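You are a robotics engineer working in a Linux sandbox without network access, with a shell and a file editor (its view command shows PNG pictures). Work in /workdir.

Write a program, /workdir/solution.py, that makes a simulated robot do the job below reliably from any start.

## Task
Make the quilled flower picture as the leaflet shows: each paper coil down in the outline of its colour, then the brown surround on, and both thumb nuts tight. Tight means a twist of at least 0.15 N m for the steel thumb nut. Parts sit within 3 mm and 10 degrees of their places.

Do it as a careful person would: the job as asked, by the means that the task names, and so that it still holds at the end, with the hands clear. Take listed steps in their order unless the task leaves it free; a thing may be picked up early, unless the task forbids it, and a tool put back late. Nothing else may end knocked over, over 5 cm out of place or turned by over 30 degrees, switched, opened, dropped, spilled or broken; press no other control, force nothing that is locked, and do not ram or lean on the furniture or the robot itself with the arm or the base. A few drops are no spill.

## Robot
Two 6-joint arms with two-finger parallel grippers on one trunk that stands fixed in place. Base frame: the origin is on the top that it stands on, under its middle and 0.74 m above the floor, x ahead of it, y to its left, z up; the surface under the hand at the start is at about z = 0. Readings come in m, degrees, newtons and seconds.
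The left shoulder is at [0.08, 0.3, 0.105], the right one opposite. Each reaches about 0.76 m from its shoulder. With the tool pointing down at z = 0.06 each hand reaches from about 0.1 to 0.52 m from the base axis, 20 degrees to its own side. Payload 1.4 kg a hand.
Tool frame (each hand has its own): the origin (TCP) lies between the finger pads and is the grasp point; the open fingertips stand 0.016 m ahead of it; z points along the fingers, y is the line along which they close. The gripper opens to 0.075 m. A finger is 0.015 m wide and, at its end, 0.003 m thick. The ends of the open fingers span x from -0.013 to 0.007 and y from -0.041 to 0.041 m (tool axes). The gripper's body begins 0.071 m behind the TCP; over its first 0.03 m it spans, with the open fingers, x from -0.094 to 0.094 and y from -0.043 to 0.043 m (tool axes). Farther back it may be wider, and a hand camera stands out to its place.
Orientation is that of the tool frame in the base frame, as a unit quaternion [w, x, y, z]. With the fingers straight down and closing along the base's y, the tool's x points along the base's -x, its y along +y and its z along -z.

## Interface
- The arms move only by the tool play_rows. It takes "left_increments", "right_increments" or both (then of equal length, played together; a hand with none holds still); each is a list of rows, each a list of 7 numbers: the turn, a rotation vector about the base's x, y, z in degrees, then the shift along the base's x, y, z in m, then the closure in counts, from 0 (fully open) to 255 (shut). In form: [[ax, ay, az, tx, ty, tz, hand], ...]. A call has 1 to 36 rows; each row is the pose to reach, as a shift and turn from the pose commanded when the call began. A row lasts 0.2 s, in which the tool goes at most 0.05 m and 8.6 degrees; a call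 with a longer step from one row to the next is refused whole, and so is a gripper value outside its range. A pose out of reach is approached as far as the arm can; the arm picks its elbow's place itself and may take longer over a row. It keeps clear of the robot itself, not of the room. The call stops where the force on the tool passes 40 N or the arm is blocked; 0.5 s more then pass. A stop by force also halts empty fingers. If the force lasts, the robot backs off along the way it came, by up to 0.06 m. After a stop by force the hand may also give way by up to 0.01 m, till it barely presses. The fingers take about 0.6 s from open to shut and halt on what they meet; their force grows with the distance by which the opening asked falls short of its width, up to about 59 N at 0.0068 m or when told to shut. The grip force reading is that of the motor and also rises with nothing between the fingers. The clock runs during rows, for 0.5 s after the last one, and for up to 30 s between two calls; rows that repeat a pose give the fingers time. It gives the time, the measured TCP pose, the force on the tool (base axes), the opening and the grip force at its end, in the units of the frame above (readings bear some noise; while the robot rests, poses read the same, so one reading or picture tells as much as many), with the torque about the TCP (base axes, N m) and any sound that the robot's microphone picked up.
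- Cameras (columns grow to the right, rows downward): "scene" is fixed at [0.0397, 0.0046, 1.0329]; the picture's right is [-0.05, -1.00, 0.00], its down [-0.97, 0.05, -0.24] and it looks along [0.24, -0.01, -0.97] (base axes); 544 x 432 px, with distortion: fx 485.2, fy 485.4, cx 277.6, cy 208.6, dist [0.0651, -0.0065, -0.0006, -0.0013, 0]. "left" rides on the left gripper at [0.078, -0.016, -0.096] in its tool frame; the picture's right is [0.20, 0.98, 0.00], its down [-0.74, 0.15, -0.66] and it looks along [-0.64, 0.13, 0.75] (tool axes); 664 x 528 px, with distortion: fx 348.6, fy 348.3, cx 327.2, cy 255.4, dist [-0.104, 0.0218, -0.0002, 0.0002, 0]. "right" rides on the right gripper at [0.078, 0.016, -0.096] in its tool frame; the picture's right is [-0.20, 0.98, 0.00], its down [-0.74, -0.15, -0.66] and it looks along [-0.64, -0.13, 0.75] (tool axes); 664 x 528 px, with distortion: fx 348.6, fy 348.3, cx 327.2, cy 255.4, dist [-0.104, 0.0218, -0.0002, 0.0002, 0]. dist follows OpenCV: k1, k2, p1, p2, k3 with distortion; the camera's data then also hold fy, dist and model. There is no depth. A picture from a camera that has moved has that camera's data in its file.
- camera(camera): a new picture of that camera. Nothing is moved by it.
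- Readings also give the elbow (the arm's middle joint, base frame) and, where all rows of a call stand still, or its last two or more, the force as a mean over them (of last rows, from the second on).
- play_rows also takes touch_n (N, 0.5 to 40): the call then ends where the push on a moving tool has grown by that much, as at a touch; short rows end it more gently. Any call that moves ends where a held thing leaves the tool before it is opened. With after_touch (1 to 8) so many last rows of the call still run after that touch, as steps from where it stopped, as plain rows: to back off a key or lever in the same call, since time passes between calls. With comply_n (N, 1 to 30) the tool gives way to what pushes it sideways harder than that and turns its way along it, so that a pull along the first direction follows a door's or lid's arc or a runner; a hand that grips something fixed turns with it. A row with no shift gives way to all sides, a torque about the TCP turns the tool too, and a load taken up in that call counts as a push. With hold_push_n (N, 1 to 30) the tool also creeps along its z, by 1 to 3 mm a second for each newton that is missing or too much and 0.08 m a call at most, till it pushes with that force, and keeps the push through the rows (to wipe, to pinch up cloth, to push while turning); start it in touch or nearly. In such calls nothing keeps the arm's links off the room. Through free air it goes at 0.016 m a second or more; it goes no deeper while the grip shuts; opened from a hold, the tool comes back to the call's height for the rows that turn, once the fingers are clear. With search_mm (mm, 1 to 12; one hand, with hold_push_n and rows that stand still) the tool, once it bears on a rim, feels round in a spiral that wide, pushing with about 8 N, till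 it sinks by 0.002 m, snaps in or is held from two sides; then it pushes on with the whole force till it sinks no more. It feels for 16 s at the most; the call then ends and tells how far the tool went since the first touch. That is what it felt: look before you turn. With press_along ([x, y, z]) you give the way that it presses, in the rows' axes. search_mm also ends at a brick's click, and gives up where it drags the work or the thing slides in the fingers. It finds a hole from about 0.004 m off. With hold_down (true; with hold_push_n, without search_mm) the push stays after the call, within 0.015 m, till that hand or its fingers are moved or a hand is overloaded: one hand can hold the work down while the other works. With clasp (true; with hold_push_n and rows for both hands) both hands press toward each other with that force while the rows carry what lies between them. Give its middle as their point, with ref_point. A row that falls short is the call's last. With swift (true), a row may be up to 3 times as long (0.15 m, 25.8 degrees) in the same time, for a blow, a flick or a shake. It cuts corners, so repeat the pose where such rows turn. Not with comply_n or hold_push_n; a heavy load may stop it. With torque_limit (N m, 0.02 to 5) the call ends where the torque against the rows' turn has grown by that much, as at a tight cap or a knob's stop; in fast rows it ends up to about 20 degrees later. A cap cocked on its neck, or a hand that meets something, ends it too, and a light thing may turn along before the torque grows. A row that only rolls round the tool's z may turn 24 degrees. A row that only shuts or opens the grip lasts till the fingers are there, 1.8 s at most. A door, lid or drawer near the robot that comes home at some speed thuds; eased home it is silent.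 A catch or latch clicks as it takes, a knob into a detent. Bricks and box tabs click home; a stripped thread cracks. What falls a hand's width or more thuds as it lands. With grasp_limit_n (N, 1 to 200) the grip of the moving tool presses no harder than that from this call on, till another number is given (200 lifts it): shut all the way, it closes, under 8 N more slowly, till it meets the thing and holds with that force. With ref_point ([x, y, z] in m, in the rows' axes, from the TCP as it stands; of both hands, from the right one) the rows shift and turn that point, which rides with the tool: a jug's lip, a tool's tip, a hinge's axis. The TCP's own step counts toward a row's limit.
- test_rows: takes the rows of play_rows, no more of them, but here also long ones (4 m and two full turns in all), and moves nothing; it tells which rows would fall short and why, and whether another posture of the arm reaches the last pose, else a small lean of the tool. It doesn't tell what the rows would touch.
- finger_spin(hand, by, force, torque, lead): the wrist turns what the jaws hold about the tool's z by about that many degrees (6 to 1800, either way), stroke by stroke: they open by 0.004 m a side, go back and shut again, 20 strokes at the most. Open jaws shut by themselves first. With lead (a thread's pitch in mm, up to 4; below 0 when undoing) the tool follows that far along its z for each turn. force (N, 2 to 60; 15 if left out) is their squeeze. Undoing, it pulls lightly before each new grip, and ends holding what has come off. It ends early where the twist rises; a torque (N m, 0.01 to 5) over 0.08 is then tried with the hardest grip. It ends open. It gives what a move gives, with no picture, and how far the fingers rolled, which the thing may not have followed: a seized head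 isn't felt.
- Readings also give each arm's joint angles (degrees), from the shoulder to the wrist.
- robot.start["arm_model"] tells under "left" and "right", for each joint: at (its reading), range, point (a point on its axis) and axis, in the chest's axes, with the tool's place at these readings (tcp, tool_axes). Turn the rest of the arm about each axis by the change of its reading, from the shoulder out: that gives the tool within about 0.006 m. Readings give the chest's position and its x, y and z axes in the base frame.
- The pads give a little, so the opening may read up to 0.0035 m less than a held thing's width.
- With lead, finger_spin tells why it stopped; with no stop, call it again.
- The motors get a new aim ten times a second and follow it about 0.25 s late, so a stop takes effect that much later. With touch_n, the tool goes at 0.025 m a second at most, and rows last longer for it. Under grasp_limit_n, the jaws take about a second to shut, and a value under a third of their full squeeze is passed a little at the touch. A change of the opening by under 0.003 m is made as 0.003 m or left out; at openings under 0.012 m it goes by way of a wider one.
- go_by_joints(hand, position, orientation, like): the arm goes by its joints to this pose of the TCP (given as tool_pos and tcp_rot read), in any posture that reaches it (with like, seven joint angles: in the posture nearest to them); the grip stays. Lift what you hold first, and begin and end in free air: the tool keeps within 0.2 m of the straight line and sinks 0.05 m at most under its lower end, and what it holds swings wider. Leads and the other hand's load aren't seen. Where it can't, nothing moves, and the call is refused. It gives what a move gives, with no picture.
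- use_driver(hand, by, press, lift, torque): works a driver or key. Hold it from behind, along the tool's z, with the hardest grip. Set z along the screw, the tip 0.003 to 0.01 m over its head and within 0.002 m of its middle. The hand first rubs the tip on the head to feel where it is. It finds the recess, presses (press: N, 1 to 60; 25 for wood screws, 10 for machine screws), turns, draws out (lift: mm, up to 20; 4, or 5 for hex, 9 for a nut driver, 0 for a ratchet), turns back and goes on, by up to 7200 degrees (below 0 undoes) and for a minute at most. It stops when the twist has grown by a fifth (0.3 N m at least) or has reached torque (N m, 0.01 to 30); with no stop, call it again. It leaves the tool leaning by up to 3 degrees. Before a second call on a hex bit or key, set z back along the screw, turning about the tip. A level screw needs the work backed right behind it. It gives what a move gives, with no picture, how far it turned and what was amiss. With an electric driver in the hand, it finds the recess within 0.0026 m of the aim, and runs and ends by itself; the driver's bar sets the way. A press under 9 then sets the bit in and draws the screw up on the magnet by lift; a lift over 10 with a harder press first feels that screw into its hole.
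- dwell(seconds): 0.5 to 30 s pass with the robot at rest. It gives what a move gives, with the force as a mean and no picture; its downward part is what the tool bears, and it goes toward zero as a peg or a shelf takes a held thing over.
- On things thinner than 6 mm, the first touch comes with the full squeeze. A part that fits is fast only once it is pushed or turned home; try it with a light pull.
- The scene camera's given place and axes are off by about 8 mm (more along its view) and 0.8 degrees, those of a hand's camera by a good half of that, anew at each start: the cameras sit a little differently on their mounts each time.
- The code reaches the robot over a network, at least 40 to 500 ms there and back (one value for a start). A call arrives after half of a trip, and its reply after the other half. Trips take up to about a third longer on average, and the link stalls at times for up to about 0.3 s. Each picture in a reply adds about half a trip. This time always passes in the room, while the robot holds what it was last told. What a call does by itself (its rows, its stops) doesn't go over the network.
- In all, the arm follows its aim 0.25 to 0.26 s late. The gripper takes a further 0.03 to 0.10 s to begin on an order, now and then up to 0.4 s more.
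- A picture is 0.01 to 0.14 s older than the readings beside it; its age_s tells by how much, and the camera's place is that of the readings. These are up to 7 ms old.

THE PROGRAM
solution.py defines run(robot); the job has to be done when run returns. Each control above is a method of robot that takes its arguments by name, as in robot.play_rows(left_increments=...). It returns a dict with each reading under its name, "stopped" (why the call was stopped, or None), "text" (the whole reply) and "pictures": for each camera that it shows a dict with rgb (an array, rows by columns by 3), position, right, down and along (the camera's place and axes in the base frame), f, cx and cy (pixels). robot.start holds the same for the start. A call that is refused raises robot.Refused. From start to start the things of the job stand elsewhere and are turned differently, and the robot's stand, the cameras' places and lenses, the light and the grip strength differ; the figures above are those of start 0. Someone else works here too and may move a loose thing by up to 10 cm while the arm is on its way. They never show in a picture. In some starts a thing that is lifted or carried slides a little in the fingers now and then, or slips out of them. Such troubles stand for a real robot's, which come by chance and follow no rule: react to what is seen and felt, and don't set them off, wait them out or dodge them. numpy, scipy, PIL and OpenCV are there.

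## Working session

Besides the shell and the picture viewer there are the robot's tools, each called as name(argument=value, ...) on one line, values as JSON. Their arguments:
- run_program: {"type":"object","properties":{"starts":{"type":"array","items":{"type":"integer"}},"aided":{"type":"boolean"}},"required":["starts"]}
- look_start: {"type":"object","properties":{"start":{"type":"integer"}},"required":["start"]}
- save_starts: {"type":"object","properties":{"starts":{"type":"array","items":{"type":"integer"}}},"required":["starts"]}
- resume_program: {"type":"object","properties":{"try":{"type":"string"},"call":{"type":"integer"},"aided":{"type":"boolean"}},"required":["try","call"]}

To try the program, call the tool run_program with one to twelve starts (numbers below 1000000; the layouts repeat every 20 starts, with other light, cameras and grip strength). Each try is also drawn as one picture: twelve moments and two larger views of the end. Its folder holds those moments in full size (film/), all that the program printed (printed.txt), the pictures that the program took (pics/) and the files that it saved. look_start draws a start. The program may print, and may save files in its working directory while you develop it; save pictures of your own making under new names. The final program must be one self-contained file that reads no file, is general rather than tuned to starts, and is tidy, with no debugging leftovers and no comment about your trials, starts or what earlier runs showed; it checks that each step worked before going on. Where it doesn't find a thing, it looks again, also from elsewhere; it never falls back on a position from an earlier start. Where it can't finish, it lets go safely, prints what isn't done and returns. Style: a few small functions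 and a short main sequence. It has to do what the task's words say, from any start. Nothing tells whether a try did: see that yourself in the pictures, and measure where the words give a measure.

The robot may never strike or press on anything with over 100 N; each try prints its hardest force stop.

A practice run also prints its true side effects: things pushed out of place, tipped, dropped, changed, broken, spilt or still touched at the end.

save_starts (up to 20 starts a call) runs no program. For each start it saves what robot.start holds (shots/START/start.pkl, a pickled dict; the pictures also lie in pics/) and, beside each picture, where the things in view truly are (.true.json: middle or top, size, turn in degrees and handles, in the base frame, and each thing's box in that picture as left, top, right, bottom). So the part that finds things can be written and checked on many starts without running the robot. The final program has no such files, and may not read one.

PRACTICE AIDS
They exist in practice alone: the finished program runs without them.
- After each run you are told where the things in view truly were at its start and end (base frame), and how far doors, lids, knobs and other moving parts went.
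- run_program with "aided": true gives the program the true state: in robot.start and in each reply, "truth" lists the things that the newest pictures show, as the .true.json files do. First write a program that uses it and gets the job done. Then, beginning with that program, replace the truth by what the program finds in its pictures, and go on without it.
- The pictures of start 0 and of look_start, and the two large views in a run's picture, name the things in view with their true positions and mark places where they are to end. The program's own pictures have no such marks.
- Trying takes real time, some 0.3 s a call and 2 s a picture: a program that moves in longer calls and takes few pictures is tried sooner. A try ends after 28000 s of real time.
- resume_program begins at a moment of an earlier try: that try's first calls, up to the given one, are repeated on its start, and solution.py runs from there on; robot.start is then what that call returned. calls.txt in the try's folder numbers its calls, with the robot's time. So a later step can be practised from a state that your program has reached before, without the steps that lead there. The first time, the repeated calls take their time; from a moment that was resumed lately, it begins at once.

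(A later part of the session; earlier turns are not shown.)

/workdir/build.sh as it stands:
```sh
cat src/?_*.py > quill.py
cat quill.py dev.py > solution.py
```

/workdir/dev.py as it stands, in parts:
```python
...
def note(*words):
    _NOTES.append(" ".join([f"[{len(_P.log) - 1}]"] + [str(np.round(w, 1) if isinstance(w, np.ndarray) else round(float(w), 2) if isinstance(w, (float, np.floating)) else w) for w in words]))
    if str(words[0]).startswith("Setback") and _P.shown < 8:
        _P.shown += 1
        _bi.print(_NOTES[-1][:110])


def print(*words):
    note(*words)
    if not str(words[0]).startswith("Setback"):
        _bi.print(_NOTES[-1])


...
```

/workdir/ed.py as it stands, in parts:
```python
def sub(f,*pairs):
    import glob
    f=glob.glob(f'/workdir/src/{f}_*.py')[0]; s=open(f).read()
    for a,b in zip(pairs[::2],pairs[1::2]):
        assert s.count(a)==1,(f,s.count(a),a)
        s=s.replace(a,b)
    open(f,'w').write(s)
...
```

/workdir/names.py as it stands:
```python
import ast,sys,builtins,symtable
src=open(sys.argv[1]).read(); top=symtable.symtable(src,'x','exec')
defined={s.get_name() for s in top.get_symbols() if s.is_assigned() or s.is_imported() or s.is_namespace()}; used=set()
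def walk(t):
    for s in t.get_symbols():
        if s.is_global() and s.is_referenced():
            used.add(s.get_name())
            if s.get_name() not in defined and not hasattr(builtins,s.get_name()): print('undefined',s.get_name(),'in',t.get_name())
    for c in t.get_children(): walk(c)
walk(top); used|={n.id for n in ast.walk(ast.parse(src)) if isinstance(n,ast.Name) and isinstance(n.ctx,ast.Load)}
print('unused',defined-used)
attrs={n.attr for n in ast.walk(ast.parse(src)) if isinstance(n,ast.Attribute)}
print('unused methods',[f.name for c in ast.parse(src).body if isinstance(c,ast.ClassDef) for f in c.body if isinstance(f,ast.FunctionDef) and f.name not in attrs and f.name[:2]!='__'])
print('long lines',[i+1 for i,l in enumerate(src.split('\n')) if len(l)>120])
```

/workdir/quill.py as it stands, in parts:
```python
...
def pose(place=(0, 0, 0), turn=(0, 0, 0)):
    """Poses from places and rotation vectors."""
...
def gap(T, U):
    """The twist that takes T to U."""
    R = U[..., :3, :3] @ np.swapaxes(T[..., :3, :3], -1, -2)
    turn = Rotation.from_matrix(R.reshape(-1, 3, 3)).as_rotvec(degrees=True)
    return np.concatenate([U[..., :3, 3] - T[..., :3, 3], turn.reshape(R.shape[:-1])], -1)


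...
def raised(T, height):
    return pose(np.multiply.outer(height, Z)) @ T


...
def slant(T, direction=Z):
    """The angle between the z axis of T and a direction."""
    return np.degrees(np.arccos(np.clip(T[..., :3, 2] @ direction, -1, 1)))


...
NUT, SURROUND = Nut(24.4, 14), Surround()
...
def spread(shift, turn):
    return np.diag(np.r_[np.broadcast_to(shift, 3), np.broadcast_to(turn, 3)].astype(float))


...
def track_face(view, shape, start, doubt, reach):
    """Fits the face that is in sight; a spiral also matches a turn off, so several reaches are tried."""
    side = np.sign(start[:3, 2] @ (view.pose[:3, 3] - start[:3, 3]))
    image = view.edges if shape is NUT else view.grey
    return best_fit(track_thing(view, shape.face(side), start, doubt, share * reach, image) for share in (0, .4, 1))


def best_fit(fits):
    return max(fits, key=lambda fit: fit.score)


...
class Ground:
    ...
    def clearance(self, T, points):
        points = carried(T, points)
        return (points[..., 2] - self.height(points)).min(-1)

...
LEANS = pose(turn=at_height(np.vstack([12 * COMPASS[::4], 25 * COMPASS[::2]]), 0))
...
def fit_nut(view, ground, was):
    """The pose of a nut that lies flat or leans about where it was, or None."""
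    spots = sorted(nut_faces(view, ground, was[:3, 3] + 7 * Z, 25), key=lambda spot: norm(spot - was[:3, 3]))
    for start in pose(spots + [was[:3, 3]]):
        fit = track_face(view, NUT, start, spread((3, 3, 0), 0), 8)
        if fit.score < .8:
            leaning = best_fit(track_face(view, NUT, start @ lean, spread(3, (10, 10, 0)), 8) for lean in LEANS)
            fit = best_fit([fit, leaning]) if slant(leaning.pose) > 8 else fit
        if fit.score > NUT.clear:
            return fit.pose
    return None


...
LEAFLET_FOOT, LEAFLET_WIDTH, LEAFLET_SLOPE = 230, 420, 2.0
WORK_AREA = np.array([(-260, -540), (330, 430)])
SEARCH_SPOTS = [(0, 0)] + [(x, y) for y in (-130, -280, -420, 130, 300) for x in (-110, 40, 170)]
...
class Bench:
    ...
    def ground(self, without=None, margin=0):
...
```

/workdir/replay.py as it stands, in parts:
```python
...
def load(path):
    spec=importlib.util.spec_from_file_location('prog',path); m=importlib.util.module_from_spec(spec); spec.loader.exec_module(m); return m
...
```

```bash
cd /workdir && cat src/g_acts.py; cat dev.py; cat ed.py
```

```text
# ---------------------------------------------------------------- carrying parts

def approach(bench, thing, goal):
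    """Looks at a thing from above, plans the next move, and checks from just over the thing where it lies."""
    for _ in range(2):
        bench.observe(bench.go_see(thing.pose[:3, 3], 60), thing)
        move = plan(bench, thing, goal)
        arm, opening = bench.take(move.arm), move.width + PLAY
        depth = thing.corners[:, 2].max() + 4 - carried(move.tool, finger(1, opening))[:, 2].min()
        arm.travel(move.tool @ pose(depth / move.tool[2, 2] * Z), bench.ground(), opening)
        fit = fit_again(bench.look(arm), thing.shape, thing.pose, bench.ground(thing))
        note("  close", fit.score, gap(thing.pose, fit.pose))
        if fit.score > .8 * thing.shape.clear:
            shift, thing.pose = pose((fit.pose - thing.pose)[:3, 3]), fit.pose
            return move._replace(tool=shift @ move.tool)
    return move


def pick(bench, arm, thing, tool, width):
    """Grips a thing, and looks while it is held down, as its height is known then."""
    arm.glide(tool, 6)
    if not near(arm.tool, tool, 1, 1):
        arm.glide(tool)
    thing.rough = True
    touch = raised(arm.tool, -2)
    arm.grip(thing.shape.force, width)
    arm.press(touch)
    before = arm.tool
    bench.look(arm)
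    note("  gripped", gap(tool, arm.tool)[:3], gap(before, arm.tool)[:3])
    arm.load, thing.held = thing, inv(arm.tool) @ thing.pose


def square(thing):
    """Allows for the jaws, which centre an upright thing and set it square to them."""
    handle = thing.held @ pose(thing.shape.handle)
    roll = np.degrees(np.arctan(handle[1, 2] / handle[2, 2]))
    thing.held = nudge(handle, (0, -handle[1, 3], 0, roll, 0, 0)) @ pose(-thing.shape.handle)


def release(arm, play):
    """Opens the hand by a little and rises."""
    arm.load = None
    arm.open_to(arm.opening + play if arm.opening > 5 else FULL_OPENING / 2)
    arm.rise()


def lay_down(bench, thing, T):
    """Notes that a thing was let go at a pose and has tipped onto its nearest side."""
    fall = unit(np.cross(Z, T[:3, 2])) * (90 * round(slant(T) / 90) - slant(T))
    T = nudge(T, np.r_[0, 0, 0, fall])
    thing.pose, thing.rough = raised(T, -bench.ground(thing).clearance(T, thing.shape.corners)), True


def let_go(bench):
    """After a setback: lowers what a hand still holds onto what lies under it, and opens the hand."""
    for arm in bench.arms:
        thing, arm.load = arm.load, None
        if thing is not None:
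            points = np.vstack([carried(thing.held, thing.shape.corners), hand(arm.opening + 8)])
            drop = max(bench.ground(thing).clearance(arm.tool, points), 0)
            lay_down(bench, thing, arm.tool @ thing.held)
            if arm.opening > 5:
                arm.press(raised(arm.tool, -drop))
        if arm.closure == SHUT:
            release(arm, 8)


def set_down(bench, arm, goal):
    if goal is None:
        raise Setback("there is no room to put a part down")
    thing = arm.load
    tool = goal @ inv(thing.held)
    arm.travel(raised(tool, 10), bench.ground(thing))
    thing.pose = arm.tool @ thing.held
    bench.look(arm)
    arm.press(tool)
    lay_down(bench, thing, arm.tool @ thing.held)
    release(arm, PLAY + 1)


def in_hand(bench, arm):
    """Looks how the load lies between the fingers and tells whether that is as before.

    A picture can't tell its depth, and only a clear pitch counts."""
    thing, was = arm.load, arm.load.held
    thing.pose = arm.tool @ thing.held
    view = bench.look(arm)
    view.pose = arm.mount
    if thing.shape is SURROUND:
        fit = fit_bar(view, thing.held)
    else:
        view.hidden[:] = 0
        twist = 20 if thing.shape.round else 4
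        fit = track_face(view, thing.shape, thing.held, spread((1.5, .7, 0), (0, 0, twist)), 5)
        starts = nudge(thing.held, np.outer([0] if fit.score > .75 else [0, 14, -14, 28, -28], np.r_[0, 0, 0, Y]))
        pitched = best_fit(track_face(view, thing.shape, start, spread((3, 1, 0), (1, 10, twist)), 8) for start in starts)
        note("  in hand", fit.score, gap(thing.held, fit.pose)[[0, 1, 5]], "pitched", pitched.score, gap(fit.pose, pitched.pose)[[0, 1, 3, 4]], arm.opening)
        if pitched.score > fit.score + .04 and not near(fit.pose, pitched.pose, 1.5, 3.5):
            fit = pitched
    if fit.score > .7 * thing.shape.clear:
        thing.held = fit.pose
    thing.pose, handle = arm.tool @ thing.held, pose(thing.shape.handle)
    return fit.score > .6 and near(thing.held @ handle, was @ handle, 2.5, 8)


def carry_to(bench, arm, path, feet):
    """Moves the load through poses on the panel, looks, and gives how far these of its points end off."""
    thing = arm.load

    def due():
        poses = bench.panel @ np.array(path)
        return poses @ about(Z, thing.shape.round * (yaw_of(thing.pose) - yaw_of(poses[-1])))

    arm.follow(due() @ inv(thing.held), 4)
    in_hand(bench, arm)
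    off = carried(thing.pose, feet) - carried(due()[-1], feet)
    note("   off", path[-1][2, 3], off[0], off[len(off) // 2], arm.reply[arm.side + "_ft_force"])
    return off


def lower_into(bench, arm, path, feet):
    """Lines the load up at the start of a path and lowers it along that; tells whether it went in.

    Each approach has a run-up, so that the joints' friction acts as it will on the way down."""
    run_up = nudge(path[0], gap(path[-1], path[0]) / 2)
    for tolerance in .6, .8, 1, np.inf:
        off = carry_to(bench, arm, [run_up, path[0]], feet)
        arm.adjust_trim()
        if norm(off[:, :2], axis=1).max() < tolerance:
            break
    off = carry_to(bench, arm, path[1:], feet)
    return max(*off[:, 2], *norm(off[:, :2], axis=1)) < arm.load.shape.slack


def seat(bench, arm, goal):
    """Puts the load into its place and tells whether it went in; where it catches, the touch tells its depth."""
    thing = arm.load
    feet, mouth = thing.shape.feet, goal[2, 3] - thing.shape.height / 2 + thing.shape.depth
    square(thing)
    arm.travel(raised(goal, thing.shape.depth + HOVER) @ inv(thing.held), bench.ground(thing))
    in_hand(bench, arm)
    for _ in range(5):
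        if lower_into(bench, arm, raised(goal, [thing.shape.depth + 2.5, 0]), feet):
            release(arm, 8)
            return True
        error = mouth - .4 - carried(thing.pose, feet)[:, 2].max()
        note("  caught", error)
        thing.held = inv(arm.tool) @ raised(thing.pose, np.clip(error, -4, 4))
    return False


def bring(bench, place):
    """Gets a loose coil or nut into its place, over as many moves as that takes; if it catches, grasps it anew."""
    thing = bench.find(place.colour, place.pose)
    for _ in range(6):
        _, arm, tool, width, goal, final = approach(bench, thing, place.pose)
        note(thing.colour, arm.side, "final" if final else "relay", thing.pose[:3, 3], round(slant(thing.pose)), "tilt", round(180 - slant(tool)))
        pick(bench, arm, thing, tool, width)
        if final:
            bench.tried.add(place)
            if seat(bench, arm, goal):
                return
            note("Setback: keeps catching")
            goal = best_set_down(bench, arm, thing, inv(thing.held), width, 0, goal[None])[1]
        set_down(bench, arm, goal)


def fill(bench, place):
    """Sees to it that a part sits in its place; tells whether one does."""
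    if place in bench.tried and bench.inspect(place):
        return True
    bring(bench, place)
    return bench.inspect(place)


# ---------------------------------------------------------------- the surround

def surround_grasp(bench, surround):
    """The easiest grasp across a hole: the arm, the surround turned so that it is the first hole, grasp and home."""
    ground, options = bench.ground(surround), []
    for turn, heading, tilt, end in lattice((0, 180), (0, 180), (-10, 0, 10, 20), (0, 180)):
        start, home = surround.pose @ about(Z, turn), HOME @ about(Z, end)
        grasp = (pose(SURROUND.handle + (abs(tilt) / 10 - 3) * Z, heading * Z) @ DOWN @ about(Y, -tilt)
                 @ pose(-TIP * Z))
        tools = np.array([raised(T, height) @ grasp for T in (start, home) for height in (0, 45)])
        cost = .3 * abs(tilt) + norm(gap(start, home)[3:])
        options += [(cost + effort(arm, tools, ground, SURROUND.width + 8).sum(), arm, start, grasp, home)
                    for arm in bench.arms]
    cost, *best = min(options, key=lambda option: option[0])
    if cost == np.inf:
        raise Setback("the surround can't be grasped")
    return best


def take_surround(bench, surround):
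    """Grips the surround; gives the arm and the pose where it belongs."""
    arm, surround.pose, grasp, home = surround_grasp(bench, surround)
    note(arm.side, gap(DOWN, grasp))
    bench.take(arm).travel(raised(surround.pose, 20) @ grasp, bench.ground(), SURROUND.width + 14)
    if fit_bar(bench.look(arm), surround.pose).score < .45:
        bench.things.remove(surround)
        raise Setback("the surround is not where it was")
    pick(bench, arm, surround, surround.pose @ grasp, SURROUND.width)
    square(surround)
    return arm, home


def hung(first, second):
    """The shift and tilt that lift the surround's two holes by these heights."""
    tilt = np.degrees((first - second) / np.ptp(STUDS[:, 1]))
    return pose(((first + second) / 2 - 6) * Z, tilt * X) @ pose(6 * Z)


def fly(arm, *stations):
    """Carries the surround over these poses, so high that it clears the studs even if it sags."""
    tools = [pose((*T[:2, 3], HOME[2, 3]), yaw_of(T) * Z) @ hung(40, 62) @ inv(arm.load.held) for T in stations]
    arm.follow([raised(arm.tool, (tools[0] - arm.tool)[2, 3]), *tools], 12)


def wiggled(above, below, shift, turn):
    """A path of the surround between two poses that sways to all sides and about its first hole."""
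    t, hole = np.linspace(0, 1, 36), pose(SURROUND.handle)
    sway = np.column_stack([shift * np.sin(4 * t), shift * np.cos(4 * t), 0 * t, 0 * t, 0 * t, turn + 0 * t])
    straight = nudge(above, np.outer(t, gap(above, below)))
    return nudge(straight @ hole, np.sin(10 * np.pi * t)[:, None] * sway) @ inv(hole)


def thread_surround(bench, arm, home):
    """Lowers the hole in the hand over its stud, then the other hole, then both over the studs' shoulders."""
    for station in arm.load.pose, home:
        fly(arm, station)
        if not in_hand(bench, arm):
            raise Setback("the surround has slid in the fingers")
    arm.glide(home @ hung(31, 38) @ inv(arm.load.held))
    shifts = pose(at_height([(0, 0), (0, 0), (1.2, 0), (-1.2, 0), (0, 1), (0, -1)], 0))
    stages = ((shifts @ home)[:, None] @ np.array([hung(27, 34), hung(17, 28)]),
              [wiggled(home @ hung(17, 27.5), home @ hung(15, 15), 1, turn) for turn in (1.2, 1.2, 1.8, 1.8)],
              [wiggled(home @ hung(14.5, 14.5), home @ hung(3, 3), shift, 1.2) for shift in (2, 2, 3, 3)])
    for paths, feet in zip(stages, (SURROUND.feet[:1], SURROUND.feet[1:], SURROUND.feet)):
        if not any(lower_into(bench, arm, path, feet) for path in paths):
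            raise Setback("the surround keeps catching")
    arm.press(bench.panel @ home @ hung(-1, -1) @ inv(arm.load.held))
    arm.load.pose = bench.panel @ home
    release(arm, 9)


def put_back(arm, home):
    """Lays the surround on its rack, to be grasped anew."""
    rack = RACK @ about(Z, yaw_of(home))
    fly(arm, arm.tool @ arm.load.held, rack)
    arm.follow([rack @ hung(*heights) @ inv(arm.load.held) for heights in ((18, 24), (3, 3))], (12, 4))
    arm.load.pose = rack
    release(arm, 9)


def surround_sits(bench, surround):
    bench.observe(bench.go_see(surround.pose[:3, 3], 150), surround)
    return any(near(surround.pose, bench.panel @ HOME @ about(Z, end), 2.5, 1.5) for end in (0, 180))


def lay_surround(bench):
    surround = bench.find("brown", HOME)
    if surround_sits(bench, surround):
        return True
    arm, home = take_surround(bench, surround)
    try:
        thread_surround(bench, arm, home)
    except Setback:
        arm.grip(SURROUND.force, SURROUND.width)
        put_back(arm, home)
        raise
    return surround_sits(bench, surround)


# ---------------------------------------------------------------- the nuts

TWIST, STROKES = .25, 24


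def stroke(arm, nut):
    """Upright tool poses that turn a nut clockwise over the wrist's range and lean on it a little."""
    out = nut[:3, 3] - arm.root[:3, 3]
    yaws = np.degrees(np.arctan2(out[1], out[0])) + np.linspace(80, -80, 23)
    return pose(nut[:3, 3] - 4 * Z, np.outer(yaws, Z)) @ DOWN @ pose((1, 0, -TIP))


def tighten(bench, place):
    """Turns a nut in strokes until it is down on the surround and has twice held against the twist."""
    ground, opening, stops = bench.ground(bench.placed[place]), NUT.width + 8, 0
    arm = bench.take(min(bench.arms, key=lambda arm: effort(arm, stroke(arm, place.pose), ground, opening).max()))
    arm.travel(raised(stroke(arm, place.pose)[0], 15), ground, opening)
    nut = place.pose
    for _ in range(STROKES):
        seen = fit_place(bench.look(arm), NUT, bench.panel @ place.pose)[0]
        nut = nut if seen is None else seen
        tools = stroke(arm, nut)
        if not near(arm.tool, tools[0], 1.5, 5):
            arm.glide(tools[0], 5)
        arm.grip(NUT.force, NUT.width)
        stops = 0 if arm.play(arm.solve(tools[1:])[0], torque_limit=TWIST) else stops + 1
        note("  turned", nut[2, 3], stops, gap(tools[-1], arm.tool)[[0, 1, 2, 5]], arm.reply[arm.side + "_ft_force"], arm.reply[arm.side + "_ft_torque"][2])
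        if stops >= 2 and nut[2, 3] < SURROUND_TOP + NUT.height / 2 + 2.5:
            release(arm, 9)
            return True
        arm.open_to(opening)
        arm.follow(tools[np.abs(gap(tools, arm.tool)[:, 5]).argmin()::-1], 8)
        arm.adjust_trim()
    arm.rise()
    return False


def fasten(bench, place):
    return fill(bench, place) and tighten(bench, place)


# ---------------------------------------------------------------- the job

def persist(bench, step, *arguments, tries=6):
    """Repeats a step until it tells that it has worked."""
    for _ in range(tries):
        try:
            let_go(bench)
            if step(bench, *arguments):
                return True
        except Setback as setback:
            print("Setback:", setback)
    return False


def get_ready(bench):
    bench.measure_room()
    return all(bench.calibrate(arm) for arm in bench.arms)


def withdraw(bench):
    bench.take()
    return True


def missing_coils(bench):
    """Checks each coil, puts it right if need be, and names those that are not in place."""
    return [f"a {place.colour} coil" for place in FLOWER if not persist(bench, fill, place, tries=3)]


def make_picture(bench):
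    """Does the steps in the leaflet's order and gives what is left undone."""
    if not persist(bench, get_ready, tries=3):
        return ["everything, as the hands can't find their bearings"]
    for place in FLOWER:
        persist(bench, fill, place)
    missing = missing_coils(bench)
    if missing:
        return missing + ["the surround", "the nuts"]
    if not persist(bench, lay_surround):
        return ["the surround", "the nuts"]
    loose = ["a nut" for place in NUTS if not persist(bench, fasten, place)]
    return missing_coils(bench) + loose


def run(robot):
    undone, tried = ["everything"], set()
    for _ in range(3):
        try:
            bench = Bench(robot, tried)
            undone = make_picture(bench)
            persist(bench, withdraw)
        except (Setback, Lost) as trouble:
            print("Setback:", trouble)
        if not undone:
            break
    print(f"Not done: {', '.join(undone)}." if undone else "The picture is finished.")


# ======== development wrapper
import pickle as _pickle, time as _time, traceback as _tb, builtins as _bi, zlib as _zlib, base64 as _b64, io as _io
_run = run
STATE = None


class _Proxy:
    def __init__(self, robot):
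        self.shown = 0
        self._r, self.start, self.Refused = robot, robot.start, robot.Refused
        self.log = [("start", {}, self._strip(robot.start))]

    def _strip(self, r):
        r = dict(r)
        if r.get("pictures"):
            r["pictures"] = {k: {a: b for a, b in p.items() if a != "rgb"} for k, p in r["pictures"].items()}
        return r

    def __getattr__(self, name):
        def call(**kw):
            try:
                r = getattr(self._r, name)(**kw)
            except self.Refused as e:
                self.log.append((name, kw, str(e)))
                raise
            self.log.append((name, kw, self._strip(r)))
            return r
        return call


_NOTES = []


def note(*words):
    _NOTES.append(" ".join([f"[{len(_P.log) - 1}]"] + [str(np.round(w, 1) if isinstance(w, np.ndarray) else round(float(w), 2) if isinstance(w, (float, np.floating)) else w) for w in words]))
    if str(words[0]).startswith("Setback") and _P.shown < 8:
        _P.shown += 1
        _bi.print(_NOTES[-1][:110])


def print(*words):
    note(*words)
    if not str(words[0]).startswith("Setback"):
        _bi.print(_NOTES[-1])


def _plain(o):
    if isinstance(o, Place):
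        return ("#", (FLOWER + NUTS).index(o))
    if isinstance(o, dict):
        return {_plain(k): _plain(v) for k, v in o.items()}
    if isinstance(o, set):
        return {_plain(k) for k in o}
    if isinstance(o, (Bench, Arm, Thing, Ground)):
        return ("@", type(o).__name__, {k: _plain(v) for k, v in vars(o).items() if k not in ("robot", "shape", "reply")})
    return [_plain(v) for v in o] if isinstance(o, list) else o


def _live(o, robot):
    if isinstance(o, tuple) and len(o) == 2 and isinstance(o[0], str) and o[0] == "#":
        return (FLOWER + NUTS)[o[1]]
    if isinstance(o, dict):
        return {_live(k, robot): _live(v, robot) for k, v in o.items()}
    if isinstance(o, set):
        return {_live(k, robot) for k in o}
    if isinstance(o, tuple) and len(o) == 3 and isinstance(o[0], str) and o[0] == "@":
        x = object.__new__(globals()[o[1]])
        vars(x).update({k: _live(v, robot) for k, v in o[2].items()}, robot=robot, reply=robot.start)
        if o[1] == "Thing":
            x.shape = SHAPES[x.colour]
        return x
    return [_live(v, robot) for v in o] if isinstance(o, list) else o


def checkpoint(bench):
    if type(_P._r).__name__ != "Replay":
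        open(f"ckpt_{len(_P.log) - 1}.txt", "w").write(_b64.b64encode(_zlib.compress(_pickle.dumps(_plain(bench)))).decode())


def restored(robot):
    return _live(_pickle.loads(_zlib.decompress(_b64.b64decode(STATE))), robot)


def _checked(f):
    def g(bench, *a):
        checkpoint(bench)
        return f(bench, *a)
    return g


bring, lay_surround, tighten = _checked(bring), _checked(lay_surround), _checked(tighten)


def run(robot):
    global _P
    np.set_printoptions(suppress=True, linewidth=200)
    _P = _Proxy(robot)
    t0 = _time.process_time()
    try:
        _run(_P) if STATE is None else resume(restored(_P))
    except Exception:
        _bi.print(_tb.format_exc())
    finally:
        print("cpu", round(_time.process_time() - t0), "robot time", [r["time"] for _, _, r in _P.log if isinstance(r, dict) and "time" in r][-1])
        if type(robot).__name__ != "Replay":
            _pickle.dump(_P.log, open("log.pkl", "wb"))
            open("notes.txt", "w").write("\n".join(_NOTES) + "\n")
def sub(f,*pairs):
    import glob
    f=glob.glob(f'/workdir/src/{f}_*.py')[0]; s=open(f).read()
    for a,b in zip(pairs[::2],pairs[1::2]):
        assert s.count(a)==1,(f,s.count(a),a)
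        s=s.replace(a,b)
    open(f,'w').write(s)
def between(f,a,b,new):
    import glob
    f=glob.glob(f'/workdir/src/{f}_*.py')[0]; s=open(f).read()
    assert s.count(a)==1,(f,s.count(a),a)
    i=s.index(a); j=s.index(b,i+1) if b else len(s)
    open(f,'w').write(s[:i]+new+s[j:])
```

```bash
cd /workdir && cp -r src src_v7 && python - <<'E'
from ed import *
sub('g','''            fit = pitched
''','''            fit = pitched
        slid = best_fit(track_face(view, thing.shape, start, spread((1, .7, 3), (0, 0, twist)), 5)
                        for start in raised(was, [5, 10]))
        if slid.score > max(fit.score + .04, .7) and (slid.pose - was)[2, 3] > 4:
            note("  slid", slid.score, gap(was, slid.pose))
            fit = slid
''','''    A picture can't tell its depth, and only a clear pitch counts."""''','''    A picture tells little of its depth, so only a clear pitch or a clear slide down counts."""''')
sub('e','(330, 430)]','(330, 340)]')
sub('d','''    for start in pose(spots + [was[:3, 3]]):
        fit = track_face(view, NUT, start, spread((3, 3, 0), 0), 8)
        if fit.score < .8:
            leaning = best_fit(track_face(view, NUT, start @ lean, spread(3, (10, 10, 0)), 8) for lean in LEANS)
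            fit = best_fit([fit, leaning]) if slant(leaning.pose) > 8 else fit
        if fit.score > NUT.clear:
''','''    for start in pose(spots + [was[:3, 3]]):
        fit = track_face(view, NUT, start, spread((3, 3, 0), 0), 8)
        if fit.score < .8:
            leaning = best_fit(track_face(view, NUT, start @ lean, spread(3, (10, 10, 0)), 8) for lean in LEANS)
            fit = best_fit([fit, leaning]) if slant(leaning.pose) > 8 else fit
        if fit.score > NUT.clear and ground.clearance(fit.pose, .5 * NUT.corners) > -3:
''')
E
grep -n "clearance(fit.pose" src/*.py; python - <<'E'
import json,glob,numpy as np
P=[]
for f in sorted(glob.glob('/workdir/shots/*/pics/000_scene.true.json'))[:1]:
    print(f); print(str(json.load(open(f)))[:1500])
E
```

```text
src/d_things.py:101:        if fit.score > NUT.clear and ground.clearance(fit.pose, .5 * NUT.corners) > -3:
/workdir/shots/0/pics/000_scene.true.json
{'time_s': 0.0, 'things': [{'name': 'centre coil', 'centre': [0.316, -0.114, 0.025], 'size': [0.024, 0.023, 0.017], 'yaw': -16.0, 'tilt': 0, 'foot_top_z': [0.016, 0.033], 'box': [313, 178, 324, 191]}, {'name': 'petal coil', 'centre': [0.227, -0.306, 0.025], 'size': [0.04, 0.024, 0.017], 'yaw': 160.0, 'tilt': 0, 'foot_top_z': [0.016, 0.033], 'box': [405, 212, 418, 232]}, {'name': 'petal coil', 'centre': [0.335, -0.174, 0.025], 'size': [0.04, 0.024, 0.017], 'yaw': -49.0, 'tilt': 0, 'foot_top_z': [0.016, 0.033], 'box': [338, 167, 354, 182]}, {'name': 'petal coil', 'centre': [0.198, -0.111, 0.011], 'size': [0.04, 0.024, 0.017], 'yaw': 79.0, 'tilt': 90, 'foot_top_z': [-0.005, 0.026], 'box': [310, 234, 329, 245]}, {'name': 'petal coil', 'centre': [0.398, -0.178, 0.025], 'size': [0.04, 0.024, 0.017], 'yaw': -9.0, 'tilt': 0, 'foot_top_z': [0.016, 0.033], 'box': [340,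 137, 351, 157]}, {'name': 'petal coil', 'centre': [0.335, -0.306, 0.025], 'size': [0.04, 0.024, 0.017], 'yaw': -89.0, 'tilt': 0, 'foot_top_z': [0.016, 0.033], 'box': [396, 166, 417, 179]}, {'name': 'leaf coil', 'centre': [0.362, -0.071, 0.025], 'size': [0.046, 0.018, 0.017], 'yaw': -71.0, 'tilt': 0, 'foot_top_z': [0.016, 0.033], 'box': [287, 159, 307, 172]}, {'name': 'bud coil', 'centre': [0.218, -0.263, 0.025], 'size': [0.018, 0.018, 0.017], 'yaw': -88.0, 'tilt': 0, 'foot_top_z': [0.016, 0.033], 'box': [387, 222, 397, 232]}, {'name': 'leaf coil', 'centre': [0.53, -0.15, 0.025], 'size': [0.046, 0.018, 0.017], 'yaw': 55.0
```

```bash
cd /workdir && python - <<'E'
import json,glob,numpy as np
for s in range(20):
    t=json.load(open(f'/workdir/shots/{s}/pics/000_scene.true.json'))['things']
    names=set(x['name'] for x in t)
    if s==0: print(names)
    p=[x for x in t if 'panel' in x['name']]
    if not p: print(s,'no panel'); continue
    p=p[0]; a=np.radians(p['yaw']); 
    L=[(x['name'],np.array(x['centre'][:2])-p['centre'][:2]) for x in t if 'coil' in x['name'] or 'nut' in x['name']]
    n=[np.round(1000*v).astype(int).tolist() for k,v in L if 'nut' in k]
    c=np.array([v for k,v in L if 'coil' in k])*1000
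    print(s,p['yaw'],n,c.min(0).round(),c.max(0).round())
E
```

```text
{'bud coil', 'picture panel', 'picture surround', 'quilling board', 'petal coil', 'steel thumb nut', 'leaf coil', 'quilling leaflet', 'centre coil'}
0 -90.0 [[202, 45], [172, 176]] [-137. -391.] [195. -98.]
1 -90.0 [[146, 149], [199, 53]] [-146. -418.] [ 204. -159.]
2 -90.0 [[66, -169], [194, 105]] [-156. -416.] [202. -97.]
3 -90.0 [[148, -136], [196, 86]] [-137. -399.] [207.   0.]
4 -90.0 [[180, -125], [138, 106]] [-157. -384.] [178. -42.]
5 -90.0 [[193, -137], [137, 79]] [-150. -414.] [170. -93.]
6 -90.0 [[184, -131], [182, -18]] [-146. -436.] [196.  71.]
7 -90.0 [[190, -161], [205, 55]] [-159. -343.] [ 203. -108.]
8 -90.0 [[148, -26], [147, -121]] [-157. -434.] [ 184. -175.]
9 -90.0 [[159, -34], [154, -174]] [-141. -379.] [174. -21.]
10 -90.0 [[185, -121], [142, 152]] [-160. -365.] [ 188. -144.]
11 -90.0 [[144, 11], [171, 157]] [-168. -376.] [195. -48.]
12 -90.0 [[159, -178], [178, 118]] [-163. -370.] [165. -50.]
13 -90.0 [[138, 63], [157, -68]] [-167. -417.] [160.  -6.]
14 -90.0 [[178, 38], [158, -122]] [-133. -380.] [ 207. -190.]
15 -90.0 [[145, 153], [176, -88]] [-152. -417.] [174.   0.]
16 -90.0 [[204, -99], [130, 143]] [-158. -372.] [205.  86.]
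17 -90.0 [[167, 14], [179, -173]] [-105. -329.] [173. 114.]
18 -90.0 [[171, -153], [161, 72]] [-157. -392.] [ 191. -138.]
19 -90.0 [[149, -113], [194, -222]] [-153. -389.] [246.  80.]
```

```bash
cd /workdir && sh build.sh && python names.py quill.py; python -c "import solution"
```

```text
undefined note in fit_surround
undefined note in fit_bar
undefined note in scene
undefined note in inspect
undefined note in approach
undefined note in pick
undefined note in in_hand
undefined note in carry_to
undefined note in seat
undefined note in bring
undefined note in take_surround
undefined note in tighten
unused set()
unused methods []
long lines [174, 609, 822, 900, 935, 1167, 1178, 1222, 1231, 1489, 1490, 1555, 1699]
```

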